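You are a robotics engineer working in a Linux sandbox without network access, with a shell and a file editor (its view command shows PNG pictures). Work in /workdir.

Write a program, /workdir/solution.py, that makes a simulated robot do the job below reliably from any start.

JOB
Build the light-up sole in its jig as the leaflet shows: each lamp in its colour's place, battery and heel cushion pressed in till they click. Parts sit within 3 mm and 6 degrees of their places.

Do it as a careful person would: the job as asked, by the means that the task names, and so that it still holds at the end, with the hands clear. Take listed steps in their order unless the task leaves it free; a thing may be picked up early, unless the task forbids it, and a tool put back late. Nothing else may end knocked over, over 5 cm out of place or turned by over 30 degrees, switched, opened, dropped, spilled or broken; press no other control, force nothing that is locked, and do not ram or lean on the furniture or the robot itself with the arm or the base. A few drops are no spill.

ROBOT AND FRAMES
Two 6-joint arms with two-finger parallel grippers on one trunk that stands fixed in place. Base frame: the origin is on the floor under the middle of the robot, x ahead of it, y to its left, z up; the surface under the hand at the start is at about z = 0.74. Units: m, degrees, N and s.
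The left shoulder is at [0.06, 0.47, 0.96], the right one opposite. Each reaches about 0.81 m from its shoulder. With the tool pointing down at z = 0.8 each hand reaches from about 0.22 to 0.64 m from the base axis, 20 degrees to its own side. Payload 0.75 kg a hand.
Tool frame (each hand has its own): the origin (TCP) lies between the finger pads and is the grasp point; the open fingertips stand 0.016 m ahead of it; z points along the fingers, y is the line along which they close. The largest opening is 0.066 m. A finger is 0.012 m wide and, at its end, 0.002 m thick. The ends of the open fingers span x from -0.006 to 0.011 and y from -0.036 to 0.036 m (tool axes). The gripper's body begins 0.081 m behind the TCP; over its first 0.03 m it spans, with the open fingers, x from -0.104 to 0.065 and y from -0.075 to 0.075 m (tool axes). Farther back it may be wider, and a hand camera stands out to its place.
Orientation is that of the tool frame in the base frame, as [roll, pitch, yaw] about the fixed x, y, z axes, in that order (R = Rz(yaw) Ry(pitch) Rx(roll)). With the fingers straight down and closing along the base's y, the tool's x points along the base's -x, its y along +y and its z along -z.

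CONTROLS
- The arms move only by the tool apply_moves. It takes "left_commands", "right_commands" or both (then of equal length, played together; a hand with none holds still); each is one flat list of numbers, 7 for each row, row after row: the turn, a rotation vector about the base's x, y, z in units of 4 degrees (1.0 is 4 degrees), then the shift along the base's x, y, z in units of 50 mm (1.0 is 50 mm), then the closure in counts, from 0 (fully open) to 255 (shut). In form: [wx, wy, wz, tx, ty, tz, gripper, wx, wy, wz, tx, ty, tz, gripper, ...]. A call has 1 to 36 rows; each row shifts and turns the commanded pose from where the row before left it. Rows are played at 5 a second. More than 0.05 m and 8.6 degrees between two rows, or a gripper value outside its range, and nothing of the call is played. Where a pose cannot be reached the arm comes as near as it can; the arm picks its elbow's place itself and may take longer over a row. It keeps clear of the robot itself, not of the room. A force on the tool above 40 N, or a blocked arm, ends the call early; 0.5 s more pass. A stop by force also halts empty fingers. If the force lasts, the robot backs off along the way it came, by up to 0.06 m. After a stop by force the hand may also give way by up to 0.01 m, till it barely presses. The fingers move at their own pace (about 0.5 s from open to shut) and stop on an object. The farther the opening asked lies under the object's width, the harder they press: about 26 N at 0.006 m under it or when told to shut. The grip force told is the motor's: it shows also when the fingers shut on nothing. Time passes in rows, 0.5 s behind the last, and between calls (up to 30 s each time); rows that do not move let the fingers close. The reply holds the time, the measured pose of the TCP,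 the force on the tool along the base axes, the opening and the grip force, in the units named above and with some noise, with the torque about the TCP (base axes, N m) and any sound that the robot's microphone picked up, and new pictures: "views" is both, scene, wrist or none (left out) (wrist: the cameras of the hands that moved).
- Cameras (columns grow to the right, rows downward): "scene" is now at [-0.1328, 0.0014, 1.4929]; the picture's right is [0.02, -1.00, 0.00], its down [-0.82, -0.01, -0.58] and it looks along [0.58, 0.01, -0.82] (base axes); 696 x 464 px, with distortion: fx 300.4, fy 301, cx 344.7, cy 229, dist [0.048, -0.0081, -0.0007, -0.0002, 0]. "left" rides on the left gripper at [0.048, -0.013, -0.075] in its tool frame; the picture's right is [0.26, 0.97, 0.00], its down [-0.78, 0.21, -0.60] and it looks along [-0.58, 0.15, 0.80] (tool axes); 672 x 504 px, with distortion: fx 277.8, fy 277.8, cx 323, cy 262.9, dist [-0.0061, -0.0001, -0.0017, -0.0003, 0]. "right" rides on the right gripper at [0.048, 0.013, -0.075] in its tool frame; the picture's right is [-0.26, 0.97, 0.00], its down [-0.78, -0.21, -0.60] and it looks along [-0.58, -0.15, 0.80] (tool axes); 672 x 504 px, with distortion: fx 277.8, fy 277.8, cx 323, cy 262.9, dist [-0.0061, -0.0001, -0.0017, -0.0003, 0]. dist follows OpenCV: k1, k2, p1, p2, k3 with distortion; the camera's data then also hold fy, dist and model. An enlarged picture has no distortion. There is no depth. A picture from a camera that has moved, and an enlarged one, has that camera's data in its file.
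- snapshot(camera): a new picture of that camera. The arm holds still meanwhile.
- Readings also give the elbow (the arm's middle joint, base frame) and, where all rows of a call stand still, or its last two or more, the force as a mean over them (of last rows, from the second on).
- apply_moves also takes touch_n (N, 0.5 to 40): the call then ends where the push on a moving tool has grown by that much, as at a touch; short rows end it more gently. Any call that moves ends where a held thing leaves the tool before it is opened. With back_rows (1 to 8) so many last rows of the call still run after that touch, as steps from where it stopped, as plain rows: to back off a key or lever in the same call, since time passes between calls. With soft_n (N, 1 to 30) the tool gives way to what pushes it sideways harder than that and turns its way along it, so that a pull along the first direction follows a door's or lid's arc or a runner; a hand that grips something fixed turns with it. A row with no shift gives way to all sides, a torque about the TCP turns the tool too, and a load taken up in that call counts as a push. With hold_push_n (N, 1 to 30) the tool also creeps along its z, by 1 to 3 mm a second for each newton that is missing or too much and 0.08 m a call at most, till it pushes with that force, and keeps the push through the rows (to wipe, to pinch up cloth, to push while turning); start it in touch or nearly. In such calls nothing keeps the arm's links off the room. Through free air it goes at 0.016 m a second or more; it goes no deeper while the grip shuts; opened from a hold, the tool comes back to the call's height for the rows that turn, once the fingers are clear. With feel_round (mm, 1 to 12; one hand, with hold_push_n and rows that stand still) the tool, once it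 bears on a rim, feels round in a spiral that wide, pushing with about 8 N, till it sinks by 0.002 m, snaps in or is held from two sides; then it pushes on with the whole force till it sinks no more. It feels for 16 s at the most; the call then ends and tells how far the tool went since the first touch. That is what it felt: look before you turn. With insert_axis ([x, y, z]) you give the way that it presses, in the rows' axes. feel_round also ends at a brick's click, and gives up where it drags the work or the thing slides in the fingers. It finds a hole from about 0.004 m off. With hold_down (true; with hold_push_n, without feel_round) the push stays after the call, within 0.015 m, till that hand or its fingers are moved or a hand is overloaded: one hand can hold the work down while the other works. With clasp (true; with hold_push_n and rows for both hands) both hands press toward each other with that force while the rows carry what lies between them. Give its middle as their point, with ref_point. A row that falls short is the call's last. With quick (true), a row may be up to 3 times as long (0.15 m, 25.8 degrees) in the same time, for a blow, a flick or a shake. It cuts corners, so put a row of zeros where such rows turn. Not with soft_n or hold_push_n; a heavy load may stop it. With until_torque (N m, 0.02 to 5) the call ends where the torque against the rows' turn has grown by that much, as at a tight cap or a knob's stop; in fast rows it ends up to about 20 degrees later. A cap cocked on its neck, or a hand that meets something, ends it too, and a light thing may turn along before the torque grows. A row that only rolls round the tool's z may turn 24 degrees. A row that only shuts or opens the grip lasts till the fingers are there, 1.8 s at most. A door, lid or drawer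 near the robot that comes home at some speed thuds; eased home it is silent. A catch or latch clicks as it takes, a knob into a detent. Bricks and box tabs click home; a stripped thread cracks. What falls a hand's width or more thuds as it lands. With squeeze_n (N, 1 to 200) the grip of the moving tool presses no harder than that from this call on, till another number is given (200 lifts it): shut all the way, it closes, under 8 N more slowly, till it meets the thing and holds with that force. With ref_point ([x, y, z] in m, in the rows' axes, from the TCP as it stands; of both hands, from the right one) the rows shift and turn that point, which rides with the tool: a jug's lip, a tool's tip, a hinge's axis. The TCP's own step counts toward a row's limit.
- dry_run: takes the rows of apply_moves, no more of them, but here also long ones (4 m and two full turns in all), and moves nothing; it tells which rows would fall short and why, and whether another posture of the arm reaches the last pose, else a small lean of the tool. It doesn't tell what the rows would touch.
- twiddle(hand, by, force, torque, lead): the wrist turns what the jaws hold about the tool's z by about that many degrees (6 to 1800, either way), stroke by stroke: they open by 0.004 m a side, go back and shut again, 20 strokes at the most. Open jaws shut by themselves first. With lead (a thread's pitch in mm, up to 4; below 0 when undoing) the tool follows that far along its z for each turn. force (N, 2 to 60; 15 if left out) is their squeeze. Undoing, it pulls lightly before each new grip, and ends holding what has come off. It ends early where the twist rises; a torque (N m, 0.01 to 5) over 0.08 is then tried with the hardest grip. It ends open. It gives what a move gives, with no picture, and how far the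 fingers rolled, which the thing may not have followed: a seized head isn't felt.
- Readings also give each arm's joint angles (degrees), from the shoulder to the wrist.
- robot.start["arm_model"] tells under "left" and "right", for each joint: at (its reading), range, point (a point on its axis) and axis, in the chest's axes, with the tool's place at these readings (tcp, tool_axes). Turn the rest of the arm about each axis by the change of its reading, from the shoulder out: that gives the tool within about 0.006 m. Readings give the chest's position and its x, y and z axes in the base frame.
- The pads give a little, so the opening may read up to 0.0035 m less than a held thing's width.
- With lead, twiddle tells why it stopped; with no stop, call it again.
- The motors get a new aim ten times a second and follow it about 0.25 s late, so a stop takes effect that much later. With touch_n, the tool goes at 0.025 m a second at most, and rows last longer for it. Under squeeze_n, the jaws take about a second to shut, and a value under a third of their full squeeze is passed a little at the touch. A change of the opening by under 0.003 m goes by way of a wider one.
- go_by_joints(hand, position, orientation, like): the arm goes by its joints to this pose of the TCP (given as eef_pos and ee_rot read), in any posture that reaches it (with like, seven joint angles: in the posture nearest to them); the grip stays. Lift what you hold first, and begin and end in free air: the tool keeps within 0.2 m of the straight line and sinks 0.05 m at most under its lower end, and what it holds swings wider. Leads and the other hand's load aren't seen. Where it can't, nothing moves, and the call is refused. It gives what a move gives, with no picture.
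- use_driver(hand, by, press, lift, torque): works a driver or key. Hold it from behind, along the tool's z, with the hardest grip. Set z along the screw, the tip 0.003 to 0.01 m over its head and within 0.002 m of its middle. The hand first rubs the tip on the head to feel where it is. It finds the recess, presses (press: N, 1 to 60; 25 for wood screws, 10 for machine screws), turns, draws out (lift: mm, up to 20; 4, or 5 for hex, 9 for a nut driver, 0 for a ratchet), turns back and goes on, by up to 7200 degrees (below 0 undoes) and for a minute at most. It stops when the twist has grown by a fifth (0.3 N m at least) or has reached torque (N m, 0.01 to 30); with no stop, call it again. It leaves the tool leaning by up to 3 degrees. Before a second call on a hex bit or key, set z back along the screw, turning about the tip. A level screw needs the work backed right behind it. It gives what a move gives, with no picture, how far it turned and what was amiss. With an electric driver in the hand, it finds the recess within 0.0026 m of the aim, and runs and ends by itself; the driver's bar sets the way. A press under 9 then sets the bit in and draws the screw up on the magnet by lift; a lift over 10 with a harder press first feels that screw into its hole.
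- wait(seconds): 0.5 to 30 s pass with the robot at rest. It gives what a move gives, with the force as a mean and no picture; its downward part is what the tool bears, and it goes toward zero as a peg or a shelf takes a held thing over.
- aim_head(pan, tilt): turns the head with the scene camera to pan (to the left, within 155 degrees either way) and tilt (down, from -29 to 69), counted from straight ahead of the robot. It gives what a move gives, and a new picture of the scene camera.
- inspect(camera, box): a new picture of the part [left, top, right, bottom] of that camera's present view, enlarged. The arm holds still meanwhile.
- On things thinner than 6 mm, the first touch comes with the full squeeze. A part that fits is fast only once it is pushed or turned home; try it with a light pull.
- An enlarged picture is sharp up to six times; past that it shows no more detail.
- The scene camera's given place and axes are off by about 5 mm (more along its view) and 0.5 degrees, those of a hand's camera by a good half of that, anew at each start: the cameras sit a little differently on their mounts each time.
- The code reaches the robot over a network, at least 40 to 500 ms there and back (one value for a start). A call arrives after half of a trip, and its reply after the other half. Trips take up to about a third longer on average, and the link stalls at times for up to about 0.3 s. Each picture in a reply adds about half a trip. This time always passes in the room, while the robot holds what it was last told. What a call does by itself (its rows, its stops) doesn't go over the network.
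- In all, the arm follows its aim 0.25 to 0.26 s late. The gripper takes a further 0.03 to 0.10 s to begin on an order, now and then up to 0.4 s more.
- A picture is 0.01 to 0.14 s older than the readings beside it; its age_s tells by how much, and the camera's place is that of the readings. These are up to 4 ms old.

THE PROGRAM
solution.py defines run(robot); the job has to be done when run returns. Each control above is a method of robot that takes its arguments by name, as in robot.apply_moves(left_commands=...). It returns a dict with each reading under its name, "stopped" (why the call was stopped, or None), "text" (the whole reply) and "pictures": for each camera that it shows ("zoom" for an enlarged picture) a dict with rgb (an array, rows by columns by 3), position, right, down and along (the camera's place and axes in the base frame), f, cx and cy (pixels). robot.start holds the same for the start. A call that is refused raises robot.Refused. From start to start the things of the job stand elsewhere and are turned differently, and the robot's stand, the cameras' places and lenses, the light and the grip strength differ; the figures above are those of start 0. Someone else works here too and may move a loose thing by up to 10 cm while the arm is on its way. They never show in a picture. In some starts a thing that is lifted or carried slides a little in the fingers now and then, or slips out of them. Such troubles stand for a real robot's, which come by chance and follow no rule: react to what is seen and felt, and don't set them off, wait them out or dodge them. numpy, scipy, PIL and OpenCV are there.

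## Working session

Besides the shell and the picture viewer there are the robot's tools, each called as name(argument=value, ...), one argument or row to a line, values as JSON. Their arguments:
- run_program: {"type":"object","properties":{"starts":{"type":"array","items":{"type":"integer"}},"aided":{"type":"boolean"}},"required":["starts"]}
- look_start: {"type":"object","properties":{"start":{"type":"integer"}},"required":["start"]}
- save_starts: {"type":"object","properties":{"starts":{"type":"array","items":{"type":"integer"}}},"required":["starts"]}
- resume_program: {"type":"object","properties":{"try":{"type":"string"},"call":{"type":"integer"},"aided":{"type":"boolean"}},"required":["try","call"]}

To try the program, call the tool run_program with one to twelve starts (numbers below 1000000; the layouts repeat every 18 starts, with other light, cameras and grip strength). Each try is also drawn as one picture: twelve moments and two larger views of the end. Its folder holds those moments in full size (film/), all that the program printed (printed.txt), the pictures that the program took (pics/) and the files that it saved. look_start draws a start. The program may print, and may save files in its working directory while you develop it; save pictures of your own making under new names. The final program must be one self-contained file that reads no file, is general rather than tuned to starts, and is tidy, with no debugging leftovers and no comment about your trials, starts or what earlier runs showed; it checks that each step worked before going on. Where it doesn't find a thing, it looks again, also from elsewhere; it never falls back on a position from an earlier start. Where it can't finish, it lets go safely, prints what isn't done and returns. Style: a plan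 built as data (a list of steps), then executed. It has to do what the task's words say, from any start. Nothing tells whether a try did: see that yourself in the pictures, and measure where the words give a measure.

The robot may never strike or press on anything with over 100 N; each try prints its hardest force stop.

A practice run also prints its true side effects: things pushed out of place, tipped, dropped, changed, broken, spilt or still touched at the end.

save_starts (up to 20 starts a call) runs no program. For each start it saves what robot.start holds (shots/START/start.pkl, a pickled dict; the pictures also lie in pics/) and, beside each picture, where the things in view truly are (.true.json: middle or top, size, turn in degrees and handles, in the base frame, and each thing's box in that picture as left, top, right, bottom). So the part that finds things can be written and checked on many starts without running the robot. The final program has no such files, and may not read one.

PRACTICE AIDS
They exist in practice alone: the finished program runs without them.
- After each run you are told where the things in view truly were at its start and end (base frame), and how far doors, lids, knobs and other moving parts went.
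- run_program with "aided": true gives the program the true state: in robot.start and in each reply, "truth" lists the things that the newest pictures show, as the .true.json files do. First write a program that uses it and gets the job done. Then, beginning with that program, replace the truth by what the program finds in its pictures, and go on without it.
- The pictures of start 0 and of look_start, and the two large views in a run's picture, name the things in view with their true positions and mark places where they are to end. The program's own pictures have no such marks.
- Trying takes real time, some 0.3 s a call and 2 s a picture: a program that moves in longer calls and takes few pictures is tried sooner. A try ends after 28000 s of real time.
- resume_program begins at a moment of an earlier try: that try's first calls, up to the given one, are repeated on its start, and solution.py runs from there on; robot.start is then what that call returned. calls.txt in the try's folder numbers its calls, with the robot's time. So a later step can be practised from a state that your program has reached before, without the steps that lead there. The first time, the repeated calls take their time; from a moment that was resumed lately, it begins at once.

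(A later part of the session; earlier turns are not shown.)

```bash
cd /workdir; cat src/40_vision.py src/50_bench.py
```

```text
# ------------------------------------------------------------------------------------------ seeing

def camera_pose(picture):
    pose = shift(*1000 * np.array(picture['position']))
    axes = np.array([picture[axis] for axis in ('right', 'down', 'along')]).T
    pose[:3, :3] = Rotation.from_matrix(axes).as_matrix()
    return pose


def sample(image, pixels, outside=None):
    border = dict(borderMode=cv2.BORDER_REPLICATE) if outside is None else dict(borderValue=outside)
    return cv2.remap(image, np.asarray(pixels, np.float32), None, cv2.INTER_LINEAR, **border)


def fill(image, outline, value=1):
    cv2.fillPoly(image, [np.round(np.asarray(outline) * 16).astype(np.int32)], value, shift=4)


def hull(points):
    return cv2.convexHull(np.asarray(points, np.float32))[:, 0]


class View:
    """A picture, with the pose of its camera and a note of what is hidden in it."""

    def __init__(self, picture, pose):
        self.picture, self.pose = picture, pose
        self.rgb = np.asarray(picture['rgb'], np.float32)
        self.focal = np.array([picture['f'], picture.get('fy', picture['f'])])
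        self.centre = np.array([picture['cx'], picture['cy']])
        self.bend = picture.get('dist', np.zeros(5))
        self.size = np.array(self.rgb.shape[1::-1])
        self.clear = np.ones(self.rgb.shape[:2], np.float32)
        self.tints = {}

    def pixels(self, points):
        local = put(inv(self.pose), points)
        x, y = np.moveaxis(np.clip(local[..., :2] / np.maximum(local[..., 2:], 1), -4, 4), -1, 0)
        k1, k2, p1, p2, _ = self.bend
        square = np.minimum(x * x + y * y, 3)
        swell = 1 + square * (k1 + square * k2)
        bent = np.stack([x * swell + 2 * p1 * x * y + p2 * (square + 2 * x * x),
                         y * swell + 2 * p2 * x * y + p1 * (square + 2 * y * y)], axis=-1)
        return self.centre + self.focal * bent

    def cast(self, points, z):
        """Where points appear on the level plane at this height."""
        eye = self.pose[:3, 3]
        rays = np.asarray(points) - eye
        return (eye + rays * (z - eye[2]) / np.minimum(rays[..., 2:], -1))[..., :2]

    def grain(self, point):
        """The size of a pixel at a point."""
        return put(inv(self.pose), point)[2] / self.focal[0]

    def box_round(self, points):
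        pixels = self.pixels(points)
        low, high = pixels.min(axis=0), pixels.max(axis=0)
        size = self.size * np.clip(((high - low) / self.size).max(), 1 / 6, 0.99)
        corner = np.clip((low + high - size) / 2, 0, self.size - size)
        return [int(value) for value in (*corner, *corner + size)]

    def without(self, bodies, margin=1.2):
        """The same view, with all that these convex bodies cover marked as hidden."""
        view = copy.copy(self)
        view.clear = self.clear.copy()
        for body in bodies:
            outline = hull(self.pixels(body))
            fill(view.clear, outline, 0)
            width = int(np.clip(2 * margin / self.grain(body[0]), 1, 60))
            cv2.polylines(view.clear, [np.round(outline).astype(np.int32)], True, 0, width)
        return view

    def sees(self, points):
        return sample(self.clear, self.pixels(points)[None], outside=0)[0] > 0.99

    def tint(self, name):
        """How much each pixel looks like the named colour, from 0 to 1."""
        if not self.tints:
            red, green, blue = np.moveaxis(cv2.GaussianBlur(self.rgb, (0, 0), 0.7), -1, 0)
            low, high = np.minimum(np.minimum(red, green), blue), np.maximum(np.maximum(red, green), blue)
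            value = high + 8
            blueness, strength = (blue - np.maximum(red, green)) / value, (high - low) / value
            bluish = (blueness > 0.07) & (blueness < 0.42) & (green > red) & (high > 60)
            usual = [np.median(image[bluish]) if bluish.mean() > 0.08 else default  # those of the table
                     for image, default in ((blueness, 0.25), (strength, 0.42), (high, 130))]
            grey = 1.8 - 2.2 * (high - low) / np.maximum(value, 0.6 * usual[2]) / usual[1]
            whitest = np.percentile(low, 99.5)
            self.tints = {name: np.clip(image, 0, 1) for name, image in {
                'red': (red - np.maximum(green, blue)) / value / 0.4 - 0.3,
                'green': (green - np.maximum(red, blue)) / value / 0.22 - 0.2,
                'blue': (blueness - usual[0]) / 0.24 - 0.15,
                'yellow': (np.minimum(red, green) - blue) / value / 0.4 - 0.25,
                'grey': grey,
                'dark': np.minimum(grey, 2.6 - 3.2 * low / max(whitest, 1.4 * usual[2])),
                'white': low / whitest,
                'table': np.float32(bluish & (blueness > 0.55 * usual[0]))}.items()}
            self.tints['light'] = high / usual[2]
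        return self.tints[name]


class Chart:
    """A level patch of ground, seen from straight above."""

    def __init__(self, low, high, z, step=1.0):
        self.low, self.z, self.step = np.array(low, float), z, step
        self.shape = tuple(np.ceil((np.array(high) - self.low) / step).astype(int)[::-1])

    def cells(self, points):
        return (np.asarray(points)[..., :2] - self.low) / self.step

    def points(self, cells):
        return self.low + self.step * np.asarray(cells)

    def of(self, view, *images):
        pixels = np.zeros((*self.shape, 2), np.float32)
        for rows in np.array_split(np.arange(self.shape[0]), 12):
            ground = self.points(np.dstack(np.meshgrid(np.arange(self.shape[1]), rows)))
            pixels[rows] = view.pixels(np.insert(ground, 2, self.z, axis=2))
        return [sample(image.astype(np.float32), pixels, outside=0) for image in images]

    def drawing(self, *outlines):
        image = np.zeros(self.shape, np.uint8)
        for outline in outlines:
            fill(image, self.cells(outline))
        return image


def edge_offsets(channel, pixels, normals, reach):
    """How far along each normal the channel drops from inside to outside, and by how much."""
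    steps = np.arange(-reach - 3, reach + 3.01, 0.5)
    lines = pixels[:, None] + steps[:, None] * normals[:, None]
    sideways = normals[:, None, ::-1] * (1, -1)
    profiles = sum(sample(channel, lines + k * sideways) for k in (-1, 0, 1)) / 3
    drop = -5 * gaussian_filter1d(profiles, 2, axis=1, order=1, mode='nearest')
    rows = np.arange(len(drop))
    peak = 5 + (drop * np.exp(-0.5 * (steps / reach) ** 2))[:, 5:-5].argmax(axis=1)
    peak += drop[rows[:, None], peak[:, None] + np.arange(-3, 4)].argmax(axis=1) - 3
    before, at, after = (drop[rows, peak + k] for k in (-1, 0, 1))
    return steps[peak] + 0.25 * np.clip((before - after) / np.minimum(before - 2 * at + after, -1e-9), -2, 2), at


Fit = namedtuple('Fit', 'pose share count')  # the share of the edge points in view that agree, and their number


def fit_edges(view, channel, edges, guess, spread, reach, pivot=np.eye(4)):
    """Moves a pose until its model edges lie on the picture's edges.

    edges(pose) gives points and directions in the model's axes, with the channel high on their left.
    spread tells how far the guess may be off in each of the six freedoms of a pivot that is fixed to
    the model; reach, how far in the picture.
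    """
    def moved(by):
        return guess @ pivot @ nudge(by[:6]) @ inv(pivot)

    change, grain = np.zeros(7), view.grain(guess[:3, 3])  # the seventh: how far blur swells the edges
    prior = 1 / np.r_[spread, 0.15] ** 2
    agree, inside = np.zeros(0, bool), 0
    for width in np.geomspace(max(reach / grain, 3), 2.5, 6):
        pose = moved(change)
        points, directions = edges(pose)
        shown = view.sees(put(pose, points))
        points, directions, inside = points[shown], directions[shown], shown.sum()
        if inside < 6:
            return Fit(pose, 0, 0)
        pixels = view.pixels(put(pose, points))
        ahead = view.pixels(put(pose, points + 0.01 * directions)) - pixels
        normals = ahead[:, ::-1] * (-1, 1) / np.maximum(norm(ahead, axis=1, keepdims=True), 1e-12)
        offsets, drops = edge_offsets(channel, pixels, normals, round(width * 2) / 2)
        offsets, strong = offsets - change[6] / grain, drops > 0.08
        slopes = [((view.pixels(put(moved(change[:6] + step), points)) - pixels) * normals).sum(axis=1) * 100
                  for step in np.eye(6) / 100]
        slopes = np.column_stack(slopes + [np.full(inside, 1 / grain)])
        noise, move = max(0.2 / grain, 0.4), np.zeros(7)
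        for tolerance in np.geomspace(width, max(width / 6, noise / 2), 6):
            weights = strong / (1 + ((offsets - slopes @ move) / tolerance) ** 2) ** 2 / noise ** 2
            move = np.linalg.solve(slopes.T @ (slopes * weights[:, None]) + np.diag(prior),
                                   slopes.T @ (weights * offsets) - prior * change)
        change = change + move
        agree = strong & (np.abs(offsets - slopes @ move) < max(0.4 / grain, 0.8))
    return Fit(moved(change), agree.sum() / inside, agree.sum())


def outline_edges(outline, z, hole=False, spacing=1.5):
    points, directions = trace(at_height(outline, z), spacing)
    return points, -directions if hole else directions


def silhouette(view, pose, corners, hole=False, spacing=1.0):
    """The edges that outline a convex body in this view."""
    pixels = view.pixels(put(pose, corners)).astype(np.float32)
    return trace(corners[cv2.convexHull(pixels, clockwise=not hole, returnPoints=False)[:, 0]], spacing)


def sole_edges(view, pose, done):
    """The edges of the outsole's white face: its outline, its pockets, and the parts that are in them."""
    edges = [outline_edges(OUTSOLE, 0)]
    for step in PLAN:
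        if step.mouth is not None:
            corners = at_height(step.mouth + step.seat[:2], 0)
            if step in done:
                corners = np.vstack([corners, step.kind.above(step.depth) + step.seat])
            edges.append(silhouette(view, pose, corners, hole=True, spacing=1.5))
    return join(edges)


def match_sole(view, around, reach, yaws, scales=(1,)):
    """The outsole's rough pose, from its white face and three pockets."""
    chart = Chart(around[:2, 3] - reach - 125, around[:2, 3] + reach + 125, SOLE_Z, step=2.0)
    white, = chart.of(view, view.tint('white'))
    stencil, best = Chart((-125, -125), (125, 125), 0, step=2.0), (-1, around)
    for yaw, scale in itertools.product(yaws, scales):
        spin = turn('z', yaw_of(around) + yaw)
        outlines = [OUTSOLE] + [step.mouth + step.seat[:2] for step in PLAN[:3]]
        face, *pockets = (scale * put(spin, at_height(outline, 0)) for outline in outlines)
        pattern = (stencil.drawing(face) - stencil.drawing(*pockets)).astype(np.float32)
        near = cv2.dilate(stencil.drawing(face), np.ones((13, 13), np.uint8))
        pattern = (pattern - pattern[near > 0].mean()) * near
        _, score, _, corner = cv2.minMaxLoc(cv2.matchTemplate(white, pattern / norm(pattern), cv2.TM_CCORR))
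        if score > best[0]:
            eye = view.pose[:3, 3]
            middle = np.r_[chart.points(corner) + 125, SOLE_Z]
            best = score, shift(*eye + (middle - eye) / scale) @ spin
    return best[1]


def fit_sole(view, guess, spread, reach, done=()):
    return fit_edges(view, view.tint('white'), lambda pose: sole_edges(view, pose, done), guess, spread, reach)


def part_edges(view, kind, pose, sunk):
    """The edges by which a part is measured: its outline as this view has it, or that of its top."""
    if kind is MIDSOLE:
        return join([outline_edges(kind.outline, kind.height),
                     outline_edges(circle(30.8) + HEEL_HOLE, kind.height, hole=True)])
    mirrors_table = kind is STIFFENER and pose[2, 3] < TABLE_Z + 4 and view.grain(pose[:3, 3]) < 0.5
    if kind is BATTERY or mirrors_table:
        return outline_edges(inset(kind.outline, 0.2), kind.height, spacing=1.0)
    points, directions = silhouette(view, pose, kind.above(sunk))
    if kind not in LAMPS:
        return points, directions
    dome = points[:, 2] > 12  # a lamp's side mirrors what is round it
    glare = np.median(sample(view.tint(kind.tint), view.pixels(put(pose, at_height(circle(7), kind.height)))[None])) < 0.4
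    white = circle(9 if glare else 4.6)  # its whole top, or only the spot in the middle
    return join([(points[dome], directions[dome]), outline_edges(white, kind.height, hole=True, spacing=0.8)])


def colour_of(view, kind):
    return view.tint({MIDSOLE: 'white', BATTERY: 'white', STIFFENER: 'dark'}.get(kind, kind.tint))


def has_its_colour(view, kind, pose):
    """Whether the picture has a part's colour where the upper part of it would be."""
    points = np.vstack([kind.top * (0.7, 0.7, 1), at_height(inset(kind.outline, 1), kind.height - 2)])
    return sample(colour_of(view, kind), view.pixels(put(pose, points))[None]).mean() > 0.4


def fit_part(view, kind, guess, spread, reach, sunk=0, pivot=np.eye(4)):
    channel = colour_of(view, kind)
    if kind in LAMPS:
        channel = channel * np.minimum(view.tint('light'), 1) ** 2  # their colour bleeds into the dark jig
    spread = (*spread[:5], 0.01 if kind.repeat == ROUND else spread[5])
    return fit_edges(view, channel, lambda pose: part_edges(view, kind, pose, sunk), guess, spread, reach, pivot)


def shadow(view, chart, kind, pose):
    """The area that a part covers in a chart."""
    if kind is MIDSOLE:
        image = chart.drawing(*(view.cast(put(pose, at_height(kind.outline, z)), chart.z) for z in (0, 8, kind.height)))
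        return image - chart.drawing(view.cast(put(pose, at_height(circle(22) + HEEL_HOLE, 12)), chart.z)) * image
    corners = kind.top if kind is BATTERY else kind.corners
    return chart.drawing(hull(view.cast(put(pose, corners), chart.z)))


def explain(view, chart, blob, kinds):
    """The part on the table that best accounts for a blob, and how well (from 0 to 1)."""
    middle = np.argwhere(blob).mean(axis=0)[::-1]
    best = 0, None
    for kind in kinds:
        for yaw in range(0, kind.repeat, 10 if kind.repeat == ROUND else 6):
            pose = shift(*chart.points(middle), TABLE_Z) @ turn('z', yaw)
            cover = shadow(view, chart, kind, pose)
            if not 0.4 < cover.sum() / blob.sum() < 2.5:
                break
            pose = shift(*(middle - np.argwhere(cover).mean(axis=0)[::-1]) * chart.step) @ pose
            cover = shadow(view, chart, kind, pose)
            score = (cover & blob).sum() / (cover | blob).sum()
            if score > best[0]:
                best = score, Part(kind, pose)
    return best


def find_parts(view, chart, jig, sole):
    """The loose parts that lie whole within a chart of this view."""
    tints = list(dict.fromkeys(kind.tint for kind in KINDS))
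    clear, *images = chart.of(view, view.clear, *map(view.tint, tints))
    unseen = cv2.dilate(np.pad(clear[1:-1, 1:-1] < 0.99, 1, constant_values=True).astype(np.uint8), np.ones((3, 3)))
    parts = []
    for tint, image in zip(tints, images):
        taken = chart.drawing(*(hull(view.cast(body, chart.z)) for body in (jig if tint == 'grey' else sole)))
        taken = cv2.dilate(taken, np.ones((int(5 / chart.step) | 1,) * 2)) | (tint == 'grey') & (clear < 0.99)
        mask = ((image > (0.3 if tint == 'red' else 0.5)) & (taken == 0)).astype(np.uint8)
        width = int((5 if tint == 'grey' else 2) / chart.step) | 1
        mask = cv2.morphologyEx(mask, cv2.MORPH_OPEN, cv2.getStructuringElement(cv2.MORPH_ELLIPSE, (width, width)))
        for border in cv2.findContours(mask, cv2.RETR_EXTERNAL, cv2.CHAIN_APPROX_NONE)[0]:
            area = cv2.contourArea(border) * chart.step ** 2
            if not 60 < area < 22000 or unseen[border[:, 0, 1], border[:, 0, 0]].mean() > 0.35:
                continue
            outline = chart.points(border[:, 0])
            room = 15 + 0.3 * math.sqrt(area)
            patch = Chart(outline.min(axis=0) - room, outline.max(axis=0) + room, chart.z, chart.step)
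            blob = patch.drawing(outline if area > 6000 else hull(outline))
            if area > 6000:
                blob &= patch.of(view, view.tint('light'))[0] > 0.45
            score, part = explain(view, patch, blob, [kind for kind in KINDS if kind.tint == tint])
            if score > 0.55:
                fit = fit_part(view, part.kind, part.pose, (3, 3, 0.01, 0.01, 0.01, 8), 2.5)
                parts.append((score, Part(part.kind, level(fit.pose, TABLE_Z)) if fit.share > 0.6 else part))
    return parts


def find_newcomer(view, earlier, kind, middle):
    """The pose of a part that lies near the jig now and did not in an earlier view, or None."""
    reach = np.array([85, 165]) + 2 * kind.radius
    chart = Chart(middle[:2] - reach, middle[:2] + reach, SOLE_Z)
    now, before = (np.dstack(chart.of(seen, *cv2.split(cv2.GaussianBlur(seen.rgb, (0, 0), 1))))
                   for seen in (view, earlier))
    before *= np.median(view.rgb, axis=(0, 1)) / np.median(earlier.rgb, axis=(0, 1))
    changed = np.clip(np.abs(now - before).max(axis=2) / (0.2 * before.max(axis=2) + 12) - 0.4, 0, 1)
    colour = 1 - view.tint('table') if kind.tint == 'grey' else np.minimum(2 * view.tint(kind.tint), 1)
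    changed = cv2.morphologyEx(changed * chart.of(view, view.clear * colour)[0], cv2.MORPH_OPEN, np.ones((3, 3)))
    room = kind.radius + kind.height + 8
    stencil, best = Chart(middle[:2] - room, middle[:2] + room, SOLE_Z), (0.35, None)
    for yaw in range(0, kind.repeat, 10 if kind.repeat == ROUND else 4):
        pose = shift(*middle[:2], SOLE_Z) @ turn('z', yaw)
        layers = [view.cast(put(pose, at_height(kind.outline, z)), SOLE_Z) for z in np.linspace(0, kind.height, 5)]
        cover = stencil.drawing(*layers)
        inner, outer = cover - cv2.erode(cover, np.ones((11, 11))), cv2.dilate(cover, np.ones((11, 11))) - cover
        pattern = (inner / inner.sum() - outer / outer.sum()).astype(np.float32)
        _, score, _, corner = cv2.minMaxLoc(cv2.matchTemplate(changed, pattern, cv2.TM_CCORR))
        if score > best[0]:
            best = score, shift(*chart.points(corner) - stencil.low) @ pose
    note('newcomer', kind.name, best[0])
    return best[1]


# --------------------------------------------------------------------------------------- the bench

class Terrain:
    """How high things stand over the table, with a small and with a generous margin round them."""

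    chart = Chart((-300, -1100), (1200, 1100), TABLE_Z)

    def __init__(self, bodies):
        self.heights = {}
        for name, margin in (('tight', 1.5), ('roomy', 7)):
            image = self.heights[name] = np.zeros(self.chart.shape, np.uint8)
            for body in sorted(bodies, key=lambda body: body[:, 2].max()):
                outline, height = hull(self.chart.cells(body)), int(np.clip(body[:, 2].max() - TABLE_Z + 0.5, 0, 255))
                fill(image, outline, height)
                cv2.polylines(image, [np.round(outline).astype(np.int32)], True, height, int(2 * margin))

    def under(self, points, margin='tight'):
        cells = np.clip(self.chart.cells(points) + 0.5, 0, np.array(self.chart.shape[::-1]) - 1).astype(int)
        return TABLE_Z + self.heights[margin][cells[:, 1], cells[:, 0]]

    def clearance(self, points, margin='tight'):
        """How far the points stay above the things on the table."""
        ground = self.under(points, margin)
        return np.where(ground > TABLE_Z, points[:, 2] - ground, 99).min()


ROBOT_STAND = block((-300, 185), (-800, 800), (TABLE_Z, 835))
Rise = namedtuple('Rise', 'low high where')  # of a part's lowest and highest corner, and where the highest is


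class Bench:
    """What the scene camera tells: where the sole, the leaflet and the loose parts are."""

    def __init__(self, link):
        self.link, self.loose, self.done = link, [], []
        for tilt in (45, 38, 52):
            self.overview = link.call('aim_head', pan=0, tilt=tilt)['pictures']['scene']
            self.eye = camera_pose(self.overview)
            guess = match_sole(View(self.overview, self.eye), shift(520, 0, SOLE_Z) @ turn('z', -90),
                               np.array([180, 420]), range(-30, 31, 5))
            view = self.look(put(guess, block((-150, 150), (-70, 70), [0])))
            guess = match_sole(view, guess, np.array([16, 16]), range(-4, 5, 2))
            fit = fit_sole(view, guess, (15, 15, 10, 1, 1, 3), 4)
            if fit.share > 0.7:
                break
        else:
            raise Setback('the outsole is not to be seen')
        self.sole = self.home = level(fit.pose, SOLE_Z)
        self.eye = self.sole @ inv(fit.pose) @ self.eye
        plates = [block((-134.5, 134.5), (-65, 65), (-22, -14)), block((-156, 156), (-13, 13), (-22, -19))]
        bolts = [block((x - 5, x + 5), (-5, 5), (-22, -15)) for x in (-145.5, 145.5)]
        pins = [block((x - 5.5, x + 5.5), (y - 5.5, y + 5.5), (-14, -5)) for x, y in JIG_PINS]
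        self.outsole = put(self.sole, np.vstack([at_height(inset(OUTSOLE, -1), z) for z in (-14, 0)]))
        self.jig = [put(self.sole, body) for body in plates + bolts + pins] + [self.outsole]
        self.frame = put(self.sole, block((-165, 165), (-70, 70), [0]))
        self.close_up = self.look(self.frame)
        self.stages = [self.close_up.picture]  # how the sole looked before each step
        self.find_table()

    def look(self, at):
        box = View(self.overview, self.eye).box_round(at)
        return View(self.link.call('inspect', camera='scene', box=box)['pictures']['zoom'], self.eye)

    def find_table(self):
        """Finds how wide the table is, and the leaflet that stands on it."""
        view, chart = View(self.overview, self.eye), Chart((230, -1000), (900, 1000), TABLE_Z, step=3.0)
        table, = chart.of(view, view.tint('table'))
        patches = cv2.connectedComponents((table > 0.5).astype(np.uint8))[1]
        table = patches == 1 + np.bincount(patches.ravel(), minlength=2)[1:].argmax()
        across = chart.low[1] + chart.step * np.flatnonzero(table[:, 20:120].mean(axis=1) > 0.4)
        if len(across) < 100:
            raise Setback('the table is not to be seen')
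        self.span = across.min() + 15, across.max() - 15
        cover = ~table & (chart.drawing(block((230, 905), self.span, [0])[[0, 1, 3, 2]]) > 0)
        cover = (cover & (chart.drawing(*map(hull, (body[:, :2] for body in self.jig))) == 0)).astype(np.uint8)
        cover = cv2.morphologyEx(cv2.morphologyEx(cover, cv2.MORPH_CLOSE, np.ones((3, 3))), cv2.MORPH_OPEN, np.ones((41, 15)))
        self.leaflet = []
        for border in cv2.findContours(cover, cv2.RETR_EXTERNAL, cv2.CHAIN_APPROX_NONE)[0]:
            outline = chart.points(border[:, 0])
            if outline[:, 0].max() > 890:
                foot = np.array([outline[(outline @ (1, -side)).argmin()] + (-6, 8 * side) for side in (-1, 1)])
                self.leaflet.append(np.vstack([at_height(foot + (back, 0), z)
                                               for back in (0, 160) for z in (TABLE_Z, 1020)]))

    def survey(self):
        """Looks over the table and the sole. The arms have to be out of the way."""
        low, high = self.span
        found = []
        for left, right in ((low, low + 0.6 * (high - low)), (high - 0.6 * (high - low), high)):
            found += self.parts_in(self.look(block((330, 860), (left, right), [TABLE_Z])))
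        self.loose = []
        self.take_note(found)
        self.close_up = self.look(self.frame)
        view = self.close_up.without(self.built(self.done + self.to_do()[:1]))
        fit = fit_sole(view, self.sole, (2, 2, 0.01, 0.01, 0.01, 1.5), 2.5)
        if fit.share > 0.8:
            self.sole = level(fit.pose, SOLE_Z)

    def parts_in(self, view):
        chart = Chart((200, self.span[0]), (880, self.span[1]), TABLE_Z + 8)
        found = find_parts(view.without(self.leaflet, margin=0), chart, self.jig + self.built(self.done),
                           [self.outsole] + self.built(self.done))
        return [(score, self.settled(part, view)) for score, part in found]

    def take_note(self, found):
        for _, part in sorted(found, key=lambda entry: -entry[0]):
            if all(norm(part.pose[:2, 3] - other.pose[:2, 3]) > max(part.kind.radius, other.kind.radius) * 0.4 + 6
                   for other in self.loose):
                self.loose.append(part)

    def settled(self, part, view):
        """The part, slid along the line of sight till it rests on the table, the jig or the sole."""
        heights = np.arange(790, TABLE_Z - 1, -1)
        feet = np.array([[*view.cast(part.pose[:3, 3], z), z] for z in heights])
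        foot = feet[np.argmax(Terrain(self.jig + self.built(self.done)).under(feet) >= heights)]
        return Part(part.kind, shift(*foot - part.pose[:3, 3]) @ part.pose)

    def rise_of(self, step, sure=0.45):
        """How far a part that is in its opening stands above its seat; infinitely far if it is not there."""
        kind, seat = step.kind, self.seat(step)
        leans = np.where(np.ptp(kind.outline, axis=0)[::-1] > 20, 3, 0.4)  # a narrow part cannot lean much
        spread = (3, 3, 3, 2, 2, 2) if kind is MIDSOLE else (0.7, 0.3, 4, *leans, 1)
        fit = fit_part(self.close_up, kind, seat, spread, 3, step.depth)
        top = put(inv(seat) @ fit.pose, kind.top)
        moved = top - kind.top
        note('rise', kind.name, fit.share, moved[:, 2].min(), moved[:, 2].max(), norm(moved[:, :2], axis=1).max())
        astray = norm(moved[:, :2], axis=1).max() > 2.5 + kind.radius / 100 or moved[:, 2].mean() < -3
        if astray or fit.share < sure or not has_its_colour(self.close_up, kind, fit.pose):
            return Rise(math.inf, math.inf, None)
        return Rise(moved[:, 2].min(), moved[:, 2].max(), top[top[:, 2].argmax(), :2])

    def drag_of(self, step):
        """How far the work has dragged a seat in the midsole sideways; the other seats stay where they are."""
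        if step.base is not MIDSOLE:
            return np.zeros(2)
        fit = fit_part(self.close_up, MIDSOLE, self.seat(step.carrier), (3, 3, 0.3, 0.3, 0.1, 2), 3)
        note('drag', fit.share, (put(fit.pose, np.subtract(step.seat, step.carrier.seat)) - put(self.home, step.seat))[:2])
        return (put(fit.pose, np.subtract(step.seat, step.carrier.seat)) - put(self.home, step.seat))[:2]

    def add_stray(self, step):
        """Looks on the jig and the sole for the step's part, if one of its kind is not accounted for."""
        kind, index = step.kind, PLAN.index(step)
        if sum(part.kind is kind for part in self.loose) < sum(other.kind is kind for other in self.to_do()):
            known = self.built([other for other in self.done if other in PLAN[index:]])
            known += [put(part.pose, part.kind.corners) for part in self.loose]
            earlier = View(self.stages[index], self.eye)
            pose = find_newcomer(self.close_up.without(known, margin=0), earlier, kind, self.sole[:3, 3])
            if pose is not None:
                self.take_note([(0, self.settled(Part(kind, pose), self.close_up))])

    def accept(self, step):
        self.done.append(step)
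        if len(self.done) == len(self.stages):
            self.stages.append(self.close_up.picture)

    def to_do(self):
        return [step for step in PLAN if step not in self.done]

    def seat(self, step):
        return self.sole @ shift(*step.seat)

    def built(self, steps):
        return [put(self.seat(step), step.kind.above(step.depth)) for step in steps]

    def terrain(self, without=None, after=None):
        """The things on the table but for one loose part, as they are now or will be after these steps."""
        spare = shift(z=2)  # a finger may come to rest on what a part is set into, but on nothing else
        loose = [put(spare @ part.pose, part.kind.corners) for part in self.loose if part is not without]
        steps = after or self.done
        built = [body if step.kind in (MODULE, MIDSOLE) else put(spare, body) for step, body in zip(steps, self.built(steps))]
        return Terrain([ROBOT_STAND] + self.jig + self.leaflet + built + loose)
```

```bash
cd /workdir; cat src/60_planner.py
```

```text
# ------------------------------------------------------------------------------- choosing the grasp

TILTS = (0, 10, 18, 25, 32, 38, 43, 46, -25, -38, -44, -50)  # below zero, the camera is under the hand
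HOVER = 48.0  # how far above its grasp the hand looks at a part
SIGHTINGS = 6  # from how many postures each arm looks at the outsole

# hold: the tool's pose in the part's axes. opening: that of the jaws as they go round the part.
Grasp = namedtuple('Grasp', 'cost risk arm hold grip opening')
Stance = namedtuple('Stance', 'cost pose joints')  # pose: the part's
Carry = namedtuple('Carry', 'cost grasp start end to_seat')


def tip_down(heading, tilt):
    """The tool with the lower corner of its fingertips at the origin's height, and close beside it."""
    corner = np.array([math.copysign(TIP_HALF, -tilt), 0, 0])
    tool = tool_pointing(heading + 180 * (tilt < 0), tilt) @ shift(*-TIP - corner * min(abs(tilt) / 25, 0.8))
    return shift(z=-put(tool, TIP + corner)[2]) @ tool


def grasps_of(kind, grips, arms):
    grasps = []
    for arm, grip, tilt, play in itertools.product(arms, grips, TILTS, (13, 7)):
        if play > 7 or grip.width + play < FULL_OPENING - 2:
            cost = ((abs(tilt) - 25) / 22) ** 2 + (tilt > 43) + 2 * (tilt < 0) + 2 * (play == 7) + 0.3 * min(grip.risk, 20)
            hold = shift(grip.x, grip.y, kind.height - grip.depth) @ tip_down(grip.heading, tilt)
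            grasps.append(Grasp(cost, grip.risk if tilt >= 0 else math.inf, arm, hold, grip,
                                min(grip.width + play, FULL_OPENING)))
    return sorted(grasps, key=lambda grasp: grasp.cost)


def stances(arm, hold, poses, terrain, opening):
    """Those poses of a part at which this hold is within reach and clear of other things, best first."""
    points, found = gripper_points(opening), []
    for pose in poses:
        tool = pose @ hold
        joints = arm.solve(tool)
        if reserve(joints) < -1:
            continue
        placed = put(tool, points)
        clearance = terrain.clearance(placed)
        if clearance < -0.5 or placed[:, 2].min() < TABLE_Z + 1:
            continue
        strain = np.array([(joints[1] - 62) / 6, (abs(joints[3]) - 60) / 50, (30 - joints[4]) / 15,
                           (abs(joints[5]) - 158) / 12, 1.2 - reserve(joints), 2 * (0.5 - clearance)])
        crowding = np.clip(1 - terrain.clearance(placed, 'roomy') / 4, 0, 2)
        found.append(Stance((np.maximum(strain, 0) ** 2).sum() + crowding, pose, joints))
    return sorted(found, key=lambda stance: stance.cost)


def cheapest(options):
    return min(filter(None, options), key=lambda option: option.cost, default=None)


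def pair_up(grasp, starts, ends, to_seat):
    cost = grasp.cost + (grasp.risk if to_seat else 0)
    return cheapest(Carry(cost + start.cost + end.cost + abs(start.joints[5] - end.joints[5]) / 250,
                          grasp, start.pose, end.pose, to_seat) for start in starts for end in ends)


def best_few(options, weight=0):
    """Of pairs of a grasp and its stances, the cheapest few for each arm."""
    options = sorted((option for option in options if option[1]),
                     key=lambda option: option[0].cost + option[1][0].cost + (option[0].risk if weight else 0))
    return [option for side in ('left', 'right') for option in [o for o in options if o[0].arm.side == side][:5]]


def is_free(kind, pose, terrain, room):
    """Whether a part can lie on the table here, with so much room round it."""
    rim = at_height(inset(kind.outline, -room), 0)
    ground = put(pose, np.vstack([rim * (scale, scale, 1) for scale in (0.2, 0.5, 0.75, 1)]))
    return terrain.clearance(ground) > 0 and ground[:, 0].min() > 230


def free_spots(kind, terrain):
    """Places near the robot where a part may be put down."""
    yaws = range(0, kind.repeat, 30 if kind is MIDSOLE else 45)
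    spots = (shift(x, y, TABLE_Z) @ turn('z', yaw)
             for x, y, yaw in itertools.product(range(300, 526, 45), range(-390, 411, 50), yaws))
    return [spot for spot in spots if is_free(kind, spot, terrain, 20)]


def set_depth(step, room):
    """How far the jaws can take a part into its opening, with so much of it standing out under them."""
    return step.depth if step.kind is MIDSOLE else min(step.depth, room)


def can_take(grasps, part, terrain):
    """Whether a hand can take a part with ease."""
    return any(grasp.cost + stance.cost < 5 for grasp in grasps if grasp.cost < 3
               for stance in stances(grasp.arm, grasp.hold, part.kind.alike(part.pose), terrain, grasp.opening))


def plan_carry(bench, grasps, step, part, direct):
    """How to take a part straight to its seat, or else to a free spot from which a hand can; or None."""
    kind, terrain = part.kind, bench.terrain(without=part)

    def at(grasp, poses):
        return stances(grasp.arm, grasp.hold, poses, terrain, grasp.opening)

    def at_seat(grasp):
        for short in (0, 1, 2.5):
            depth = set_depth(step, kind.height - grasp.grip.depth - 1) - short
            seats = kind.alike(bench.seat(step) @ shift(z=step.depth - depth))[:1 if kind is BATTERY else None]
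            found = depth > 2.9 and stances(grasp.arm, grasp.hold, seats, terrain, grasp.grip.width + 5)
            if found:
                return [stance._replace(cost=stance.cost + 1.2 * short) for stance in found]
        return []

    best, takers, setters = None, [], []
    for grasp in grasps:
        if best and best.cost < min(grasp.cost, 4):
            break
        takers.append((grasp, at(grasp, kind.alike(part.pose))))
        setters.append((grasp, at_seat(grasp) if grasp.risk < math.inf else []))
        if direct:
            best = cheapest([best, pair_up(grasp, takers[-1][1], setters[-1][1], True)])
    if best and best.cost < 4:
        return best
    takers, setters = best_few(takers), best_few(setters, 1)
    for spot in free_spots(kind, terrain):
        poses = kind.alike(spot)[::3 if kind.repeat == ROUND else 1]
        first = cheapest(pair_up(grasp, starts, at(grasp, poses), False) for grasp, starts in takers)
        if first and not (best and best.cost < first.cost):
            second = cheapest(pair_up(grasp, at(grasp, poses), ends, True) for grasp, ends in setters)
            cost = first.cost + (second.cost if second else 20 + spot[0, 3] / 50)
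            best = cheapest([best, first._replace(cost=cost + 2 + norm(spot[:2, 3] - part.pose[:2, 3]) / 600)])
    return best


def plan_slide(bench, arms, grasps, part):
    """How to slide the midsole, held by its heel hole, to where the jaws can get round it; or None."""
    terrain, rings = bench.terrain(without=part), grasps_of(MIDSOLE, RING_GRIPS, arms)

    def at(grasp, pose):
        return stances(grasp.arm, grasp.hold, [pose], terrain, grasp.opening)

    takers = [(grasp, at(grasp, part.pose)) for grasp in rings]
    for distance, bearing in itertools.product((130, 90, 180, 50), (180, 150, 210, 120, 240, 90, 270, 0)):
        way = [shift(*put(turn('z', bearing), (gone, 0, 0))) @ part.pose for gone in range(10, distance + 1, 20)]
        if all(is_free(MIDSOLE, pose, terrain, 4) for pose in way) and can_take(grasps, Part(MIDSOLE, way[-1]), terrain):
            slide = cheapest(pair_up(grasp, starts, at(grasp, way[-1]), False) for grasp, starts in takers if starts)
            if slide:
                return slide
    return None


def plan_press(bench, arms, point):
    """The arm, and the pose of its tool, that best set the shut fingertips on a point."""
    terrain, offers = bench.terrain(), []
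    poses = [shift(*point) @ turn('z', yaw) for yaw in range(0, 360, ROUND)]
    for arm, tilt in itertools.product(arms, TILTS[:8]):
        for stance in stances(arm, shift(z=3) @ tip_down(0, tilt), poses, terrain, 0)[:1]:
            offers.append((stance.cost + (tilt / 30) ** 2, arm, stance.pose @ tip_down(0, tilt)))
    if not offers:
        raise Setback('no hand can reach to press')
    return min(offers, key=lambda offer: offer[0])[1:]


def plan_sightings(arm, bench):
    """Postures from which the hand sees the outsole, chosen to tell the most about the arm's errors."""
    terrain, points, offers = bench.terrain(), gripper_points(FULL_OPENING), []
    towards = math.degrees(math.atan2(*(bench.sole[:2, 3] - arm.shoulder[:2])[::-1]))
    for heading, tilt in itertools.product((-110, -80, -55, -25, 25, 55, 80, 110), (5, 20, 35, 50, 60)):
        for distance in (190, 230, 280, 340):
            tool = tool_pointing(towards + heading, tilt)
            tool = shift(*bench.sole[:3, 3] - put(tool @ arm.mount, distance * np.array([0, -0.39, 0.92]))) @ tool
            joints, placed = arm.solve(tool), put(tool, points)
            if (reserve(joints) > 2 and joints[4] > 20 and placed[:, 2].min() > 825
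                    and all(terrain.clearance(placed + (side, 0, 0), 'roomy') > 35 for side in (-30, 0, 30))):
                slopes = [gap(arm.camera(joints), arm.camera(joints, arm.errors + step)) for step in np.eye(15) / 10]
                offers.append((joints, 10 * np.array(slopes) / np.repeat([0.4, 0.15], 3) * 200 / distance))
                break
    knowledge, chosen = np.diag(1 / ERROR_SPREAD ** 2), []
    while offers and len(chosen) < SIGHTINGS:
        gains = [np.linalg.slogdet(knowledge + slopes @ slopes.T)[1] for _, slopes in offers]
        joints, slopes = offers.pop(int(np.argmax(gains)))
        knowledge = knowledge + slopes @ slopes.T
        chosen.append(joints)
    return sorted(chosen, key=lambda joints: joints[5])
```

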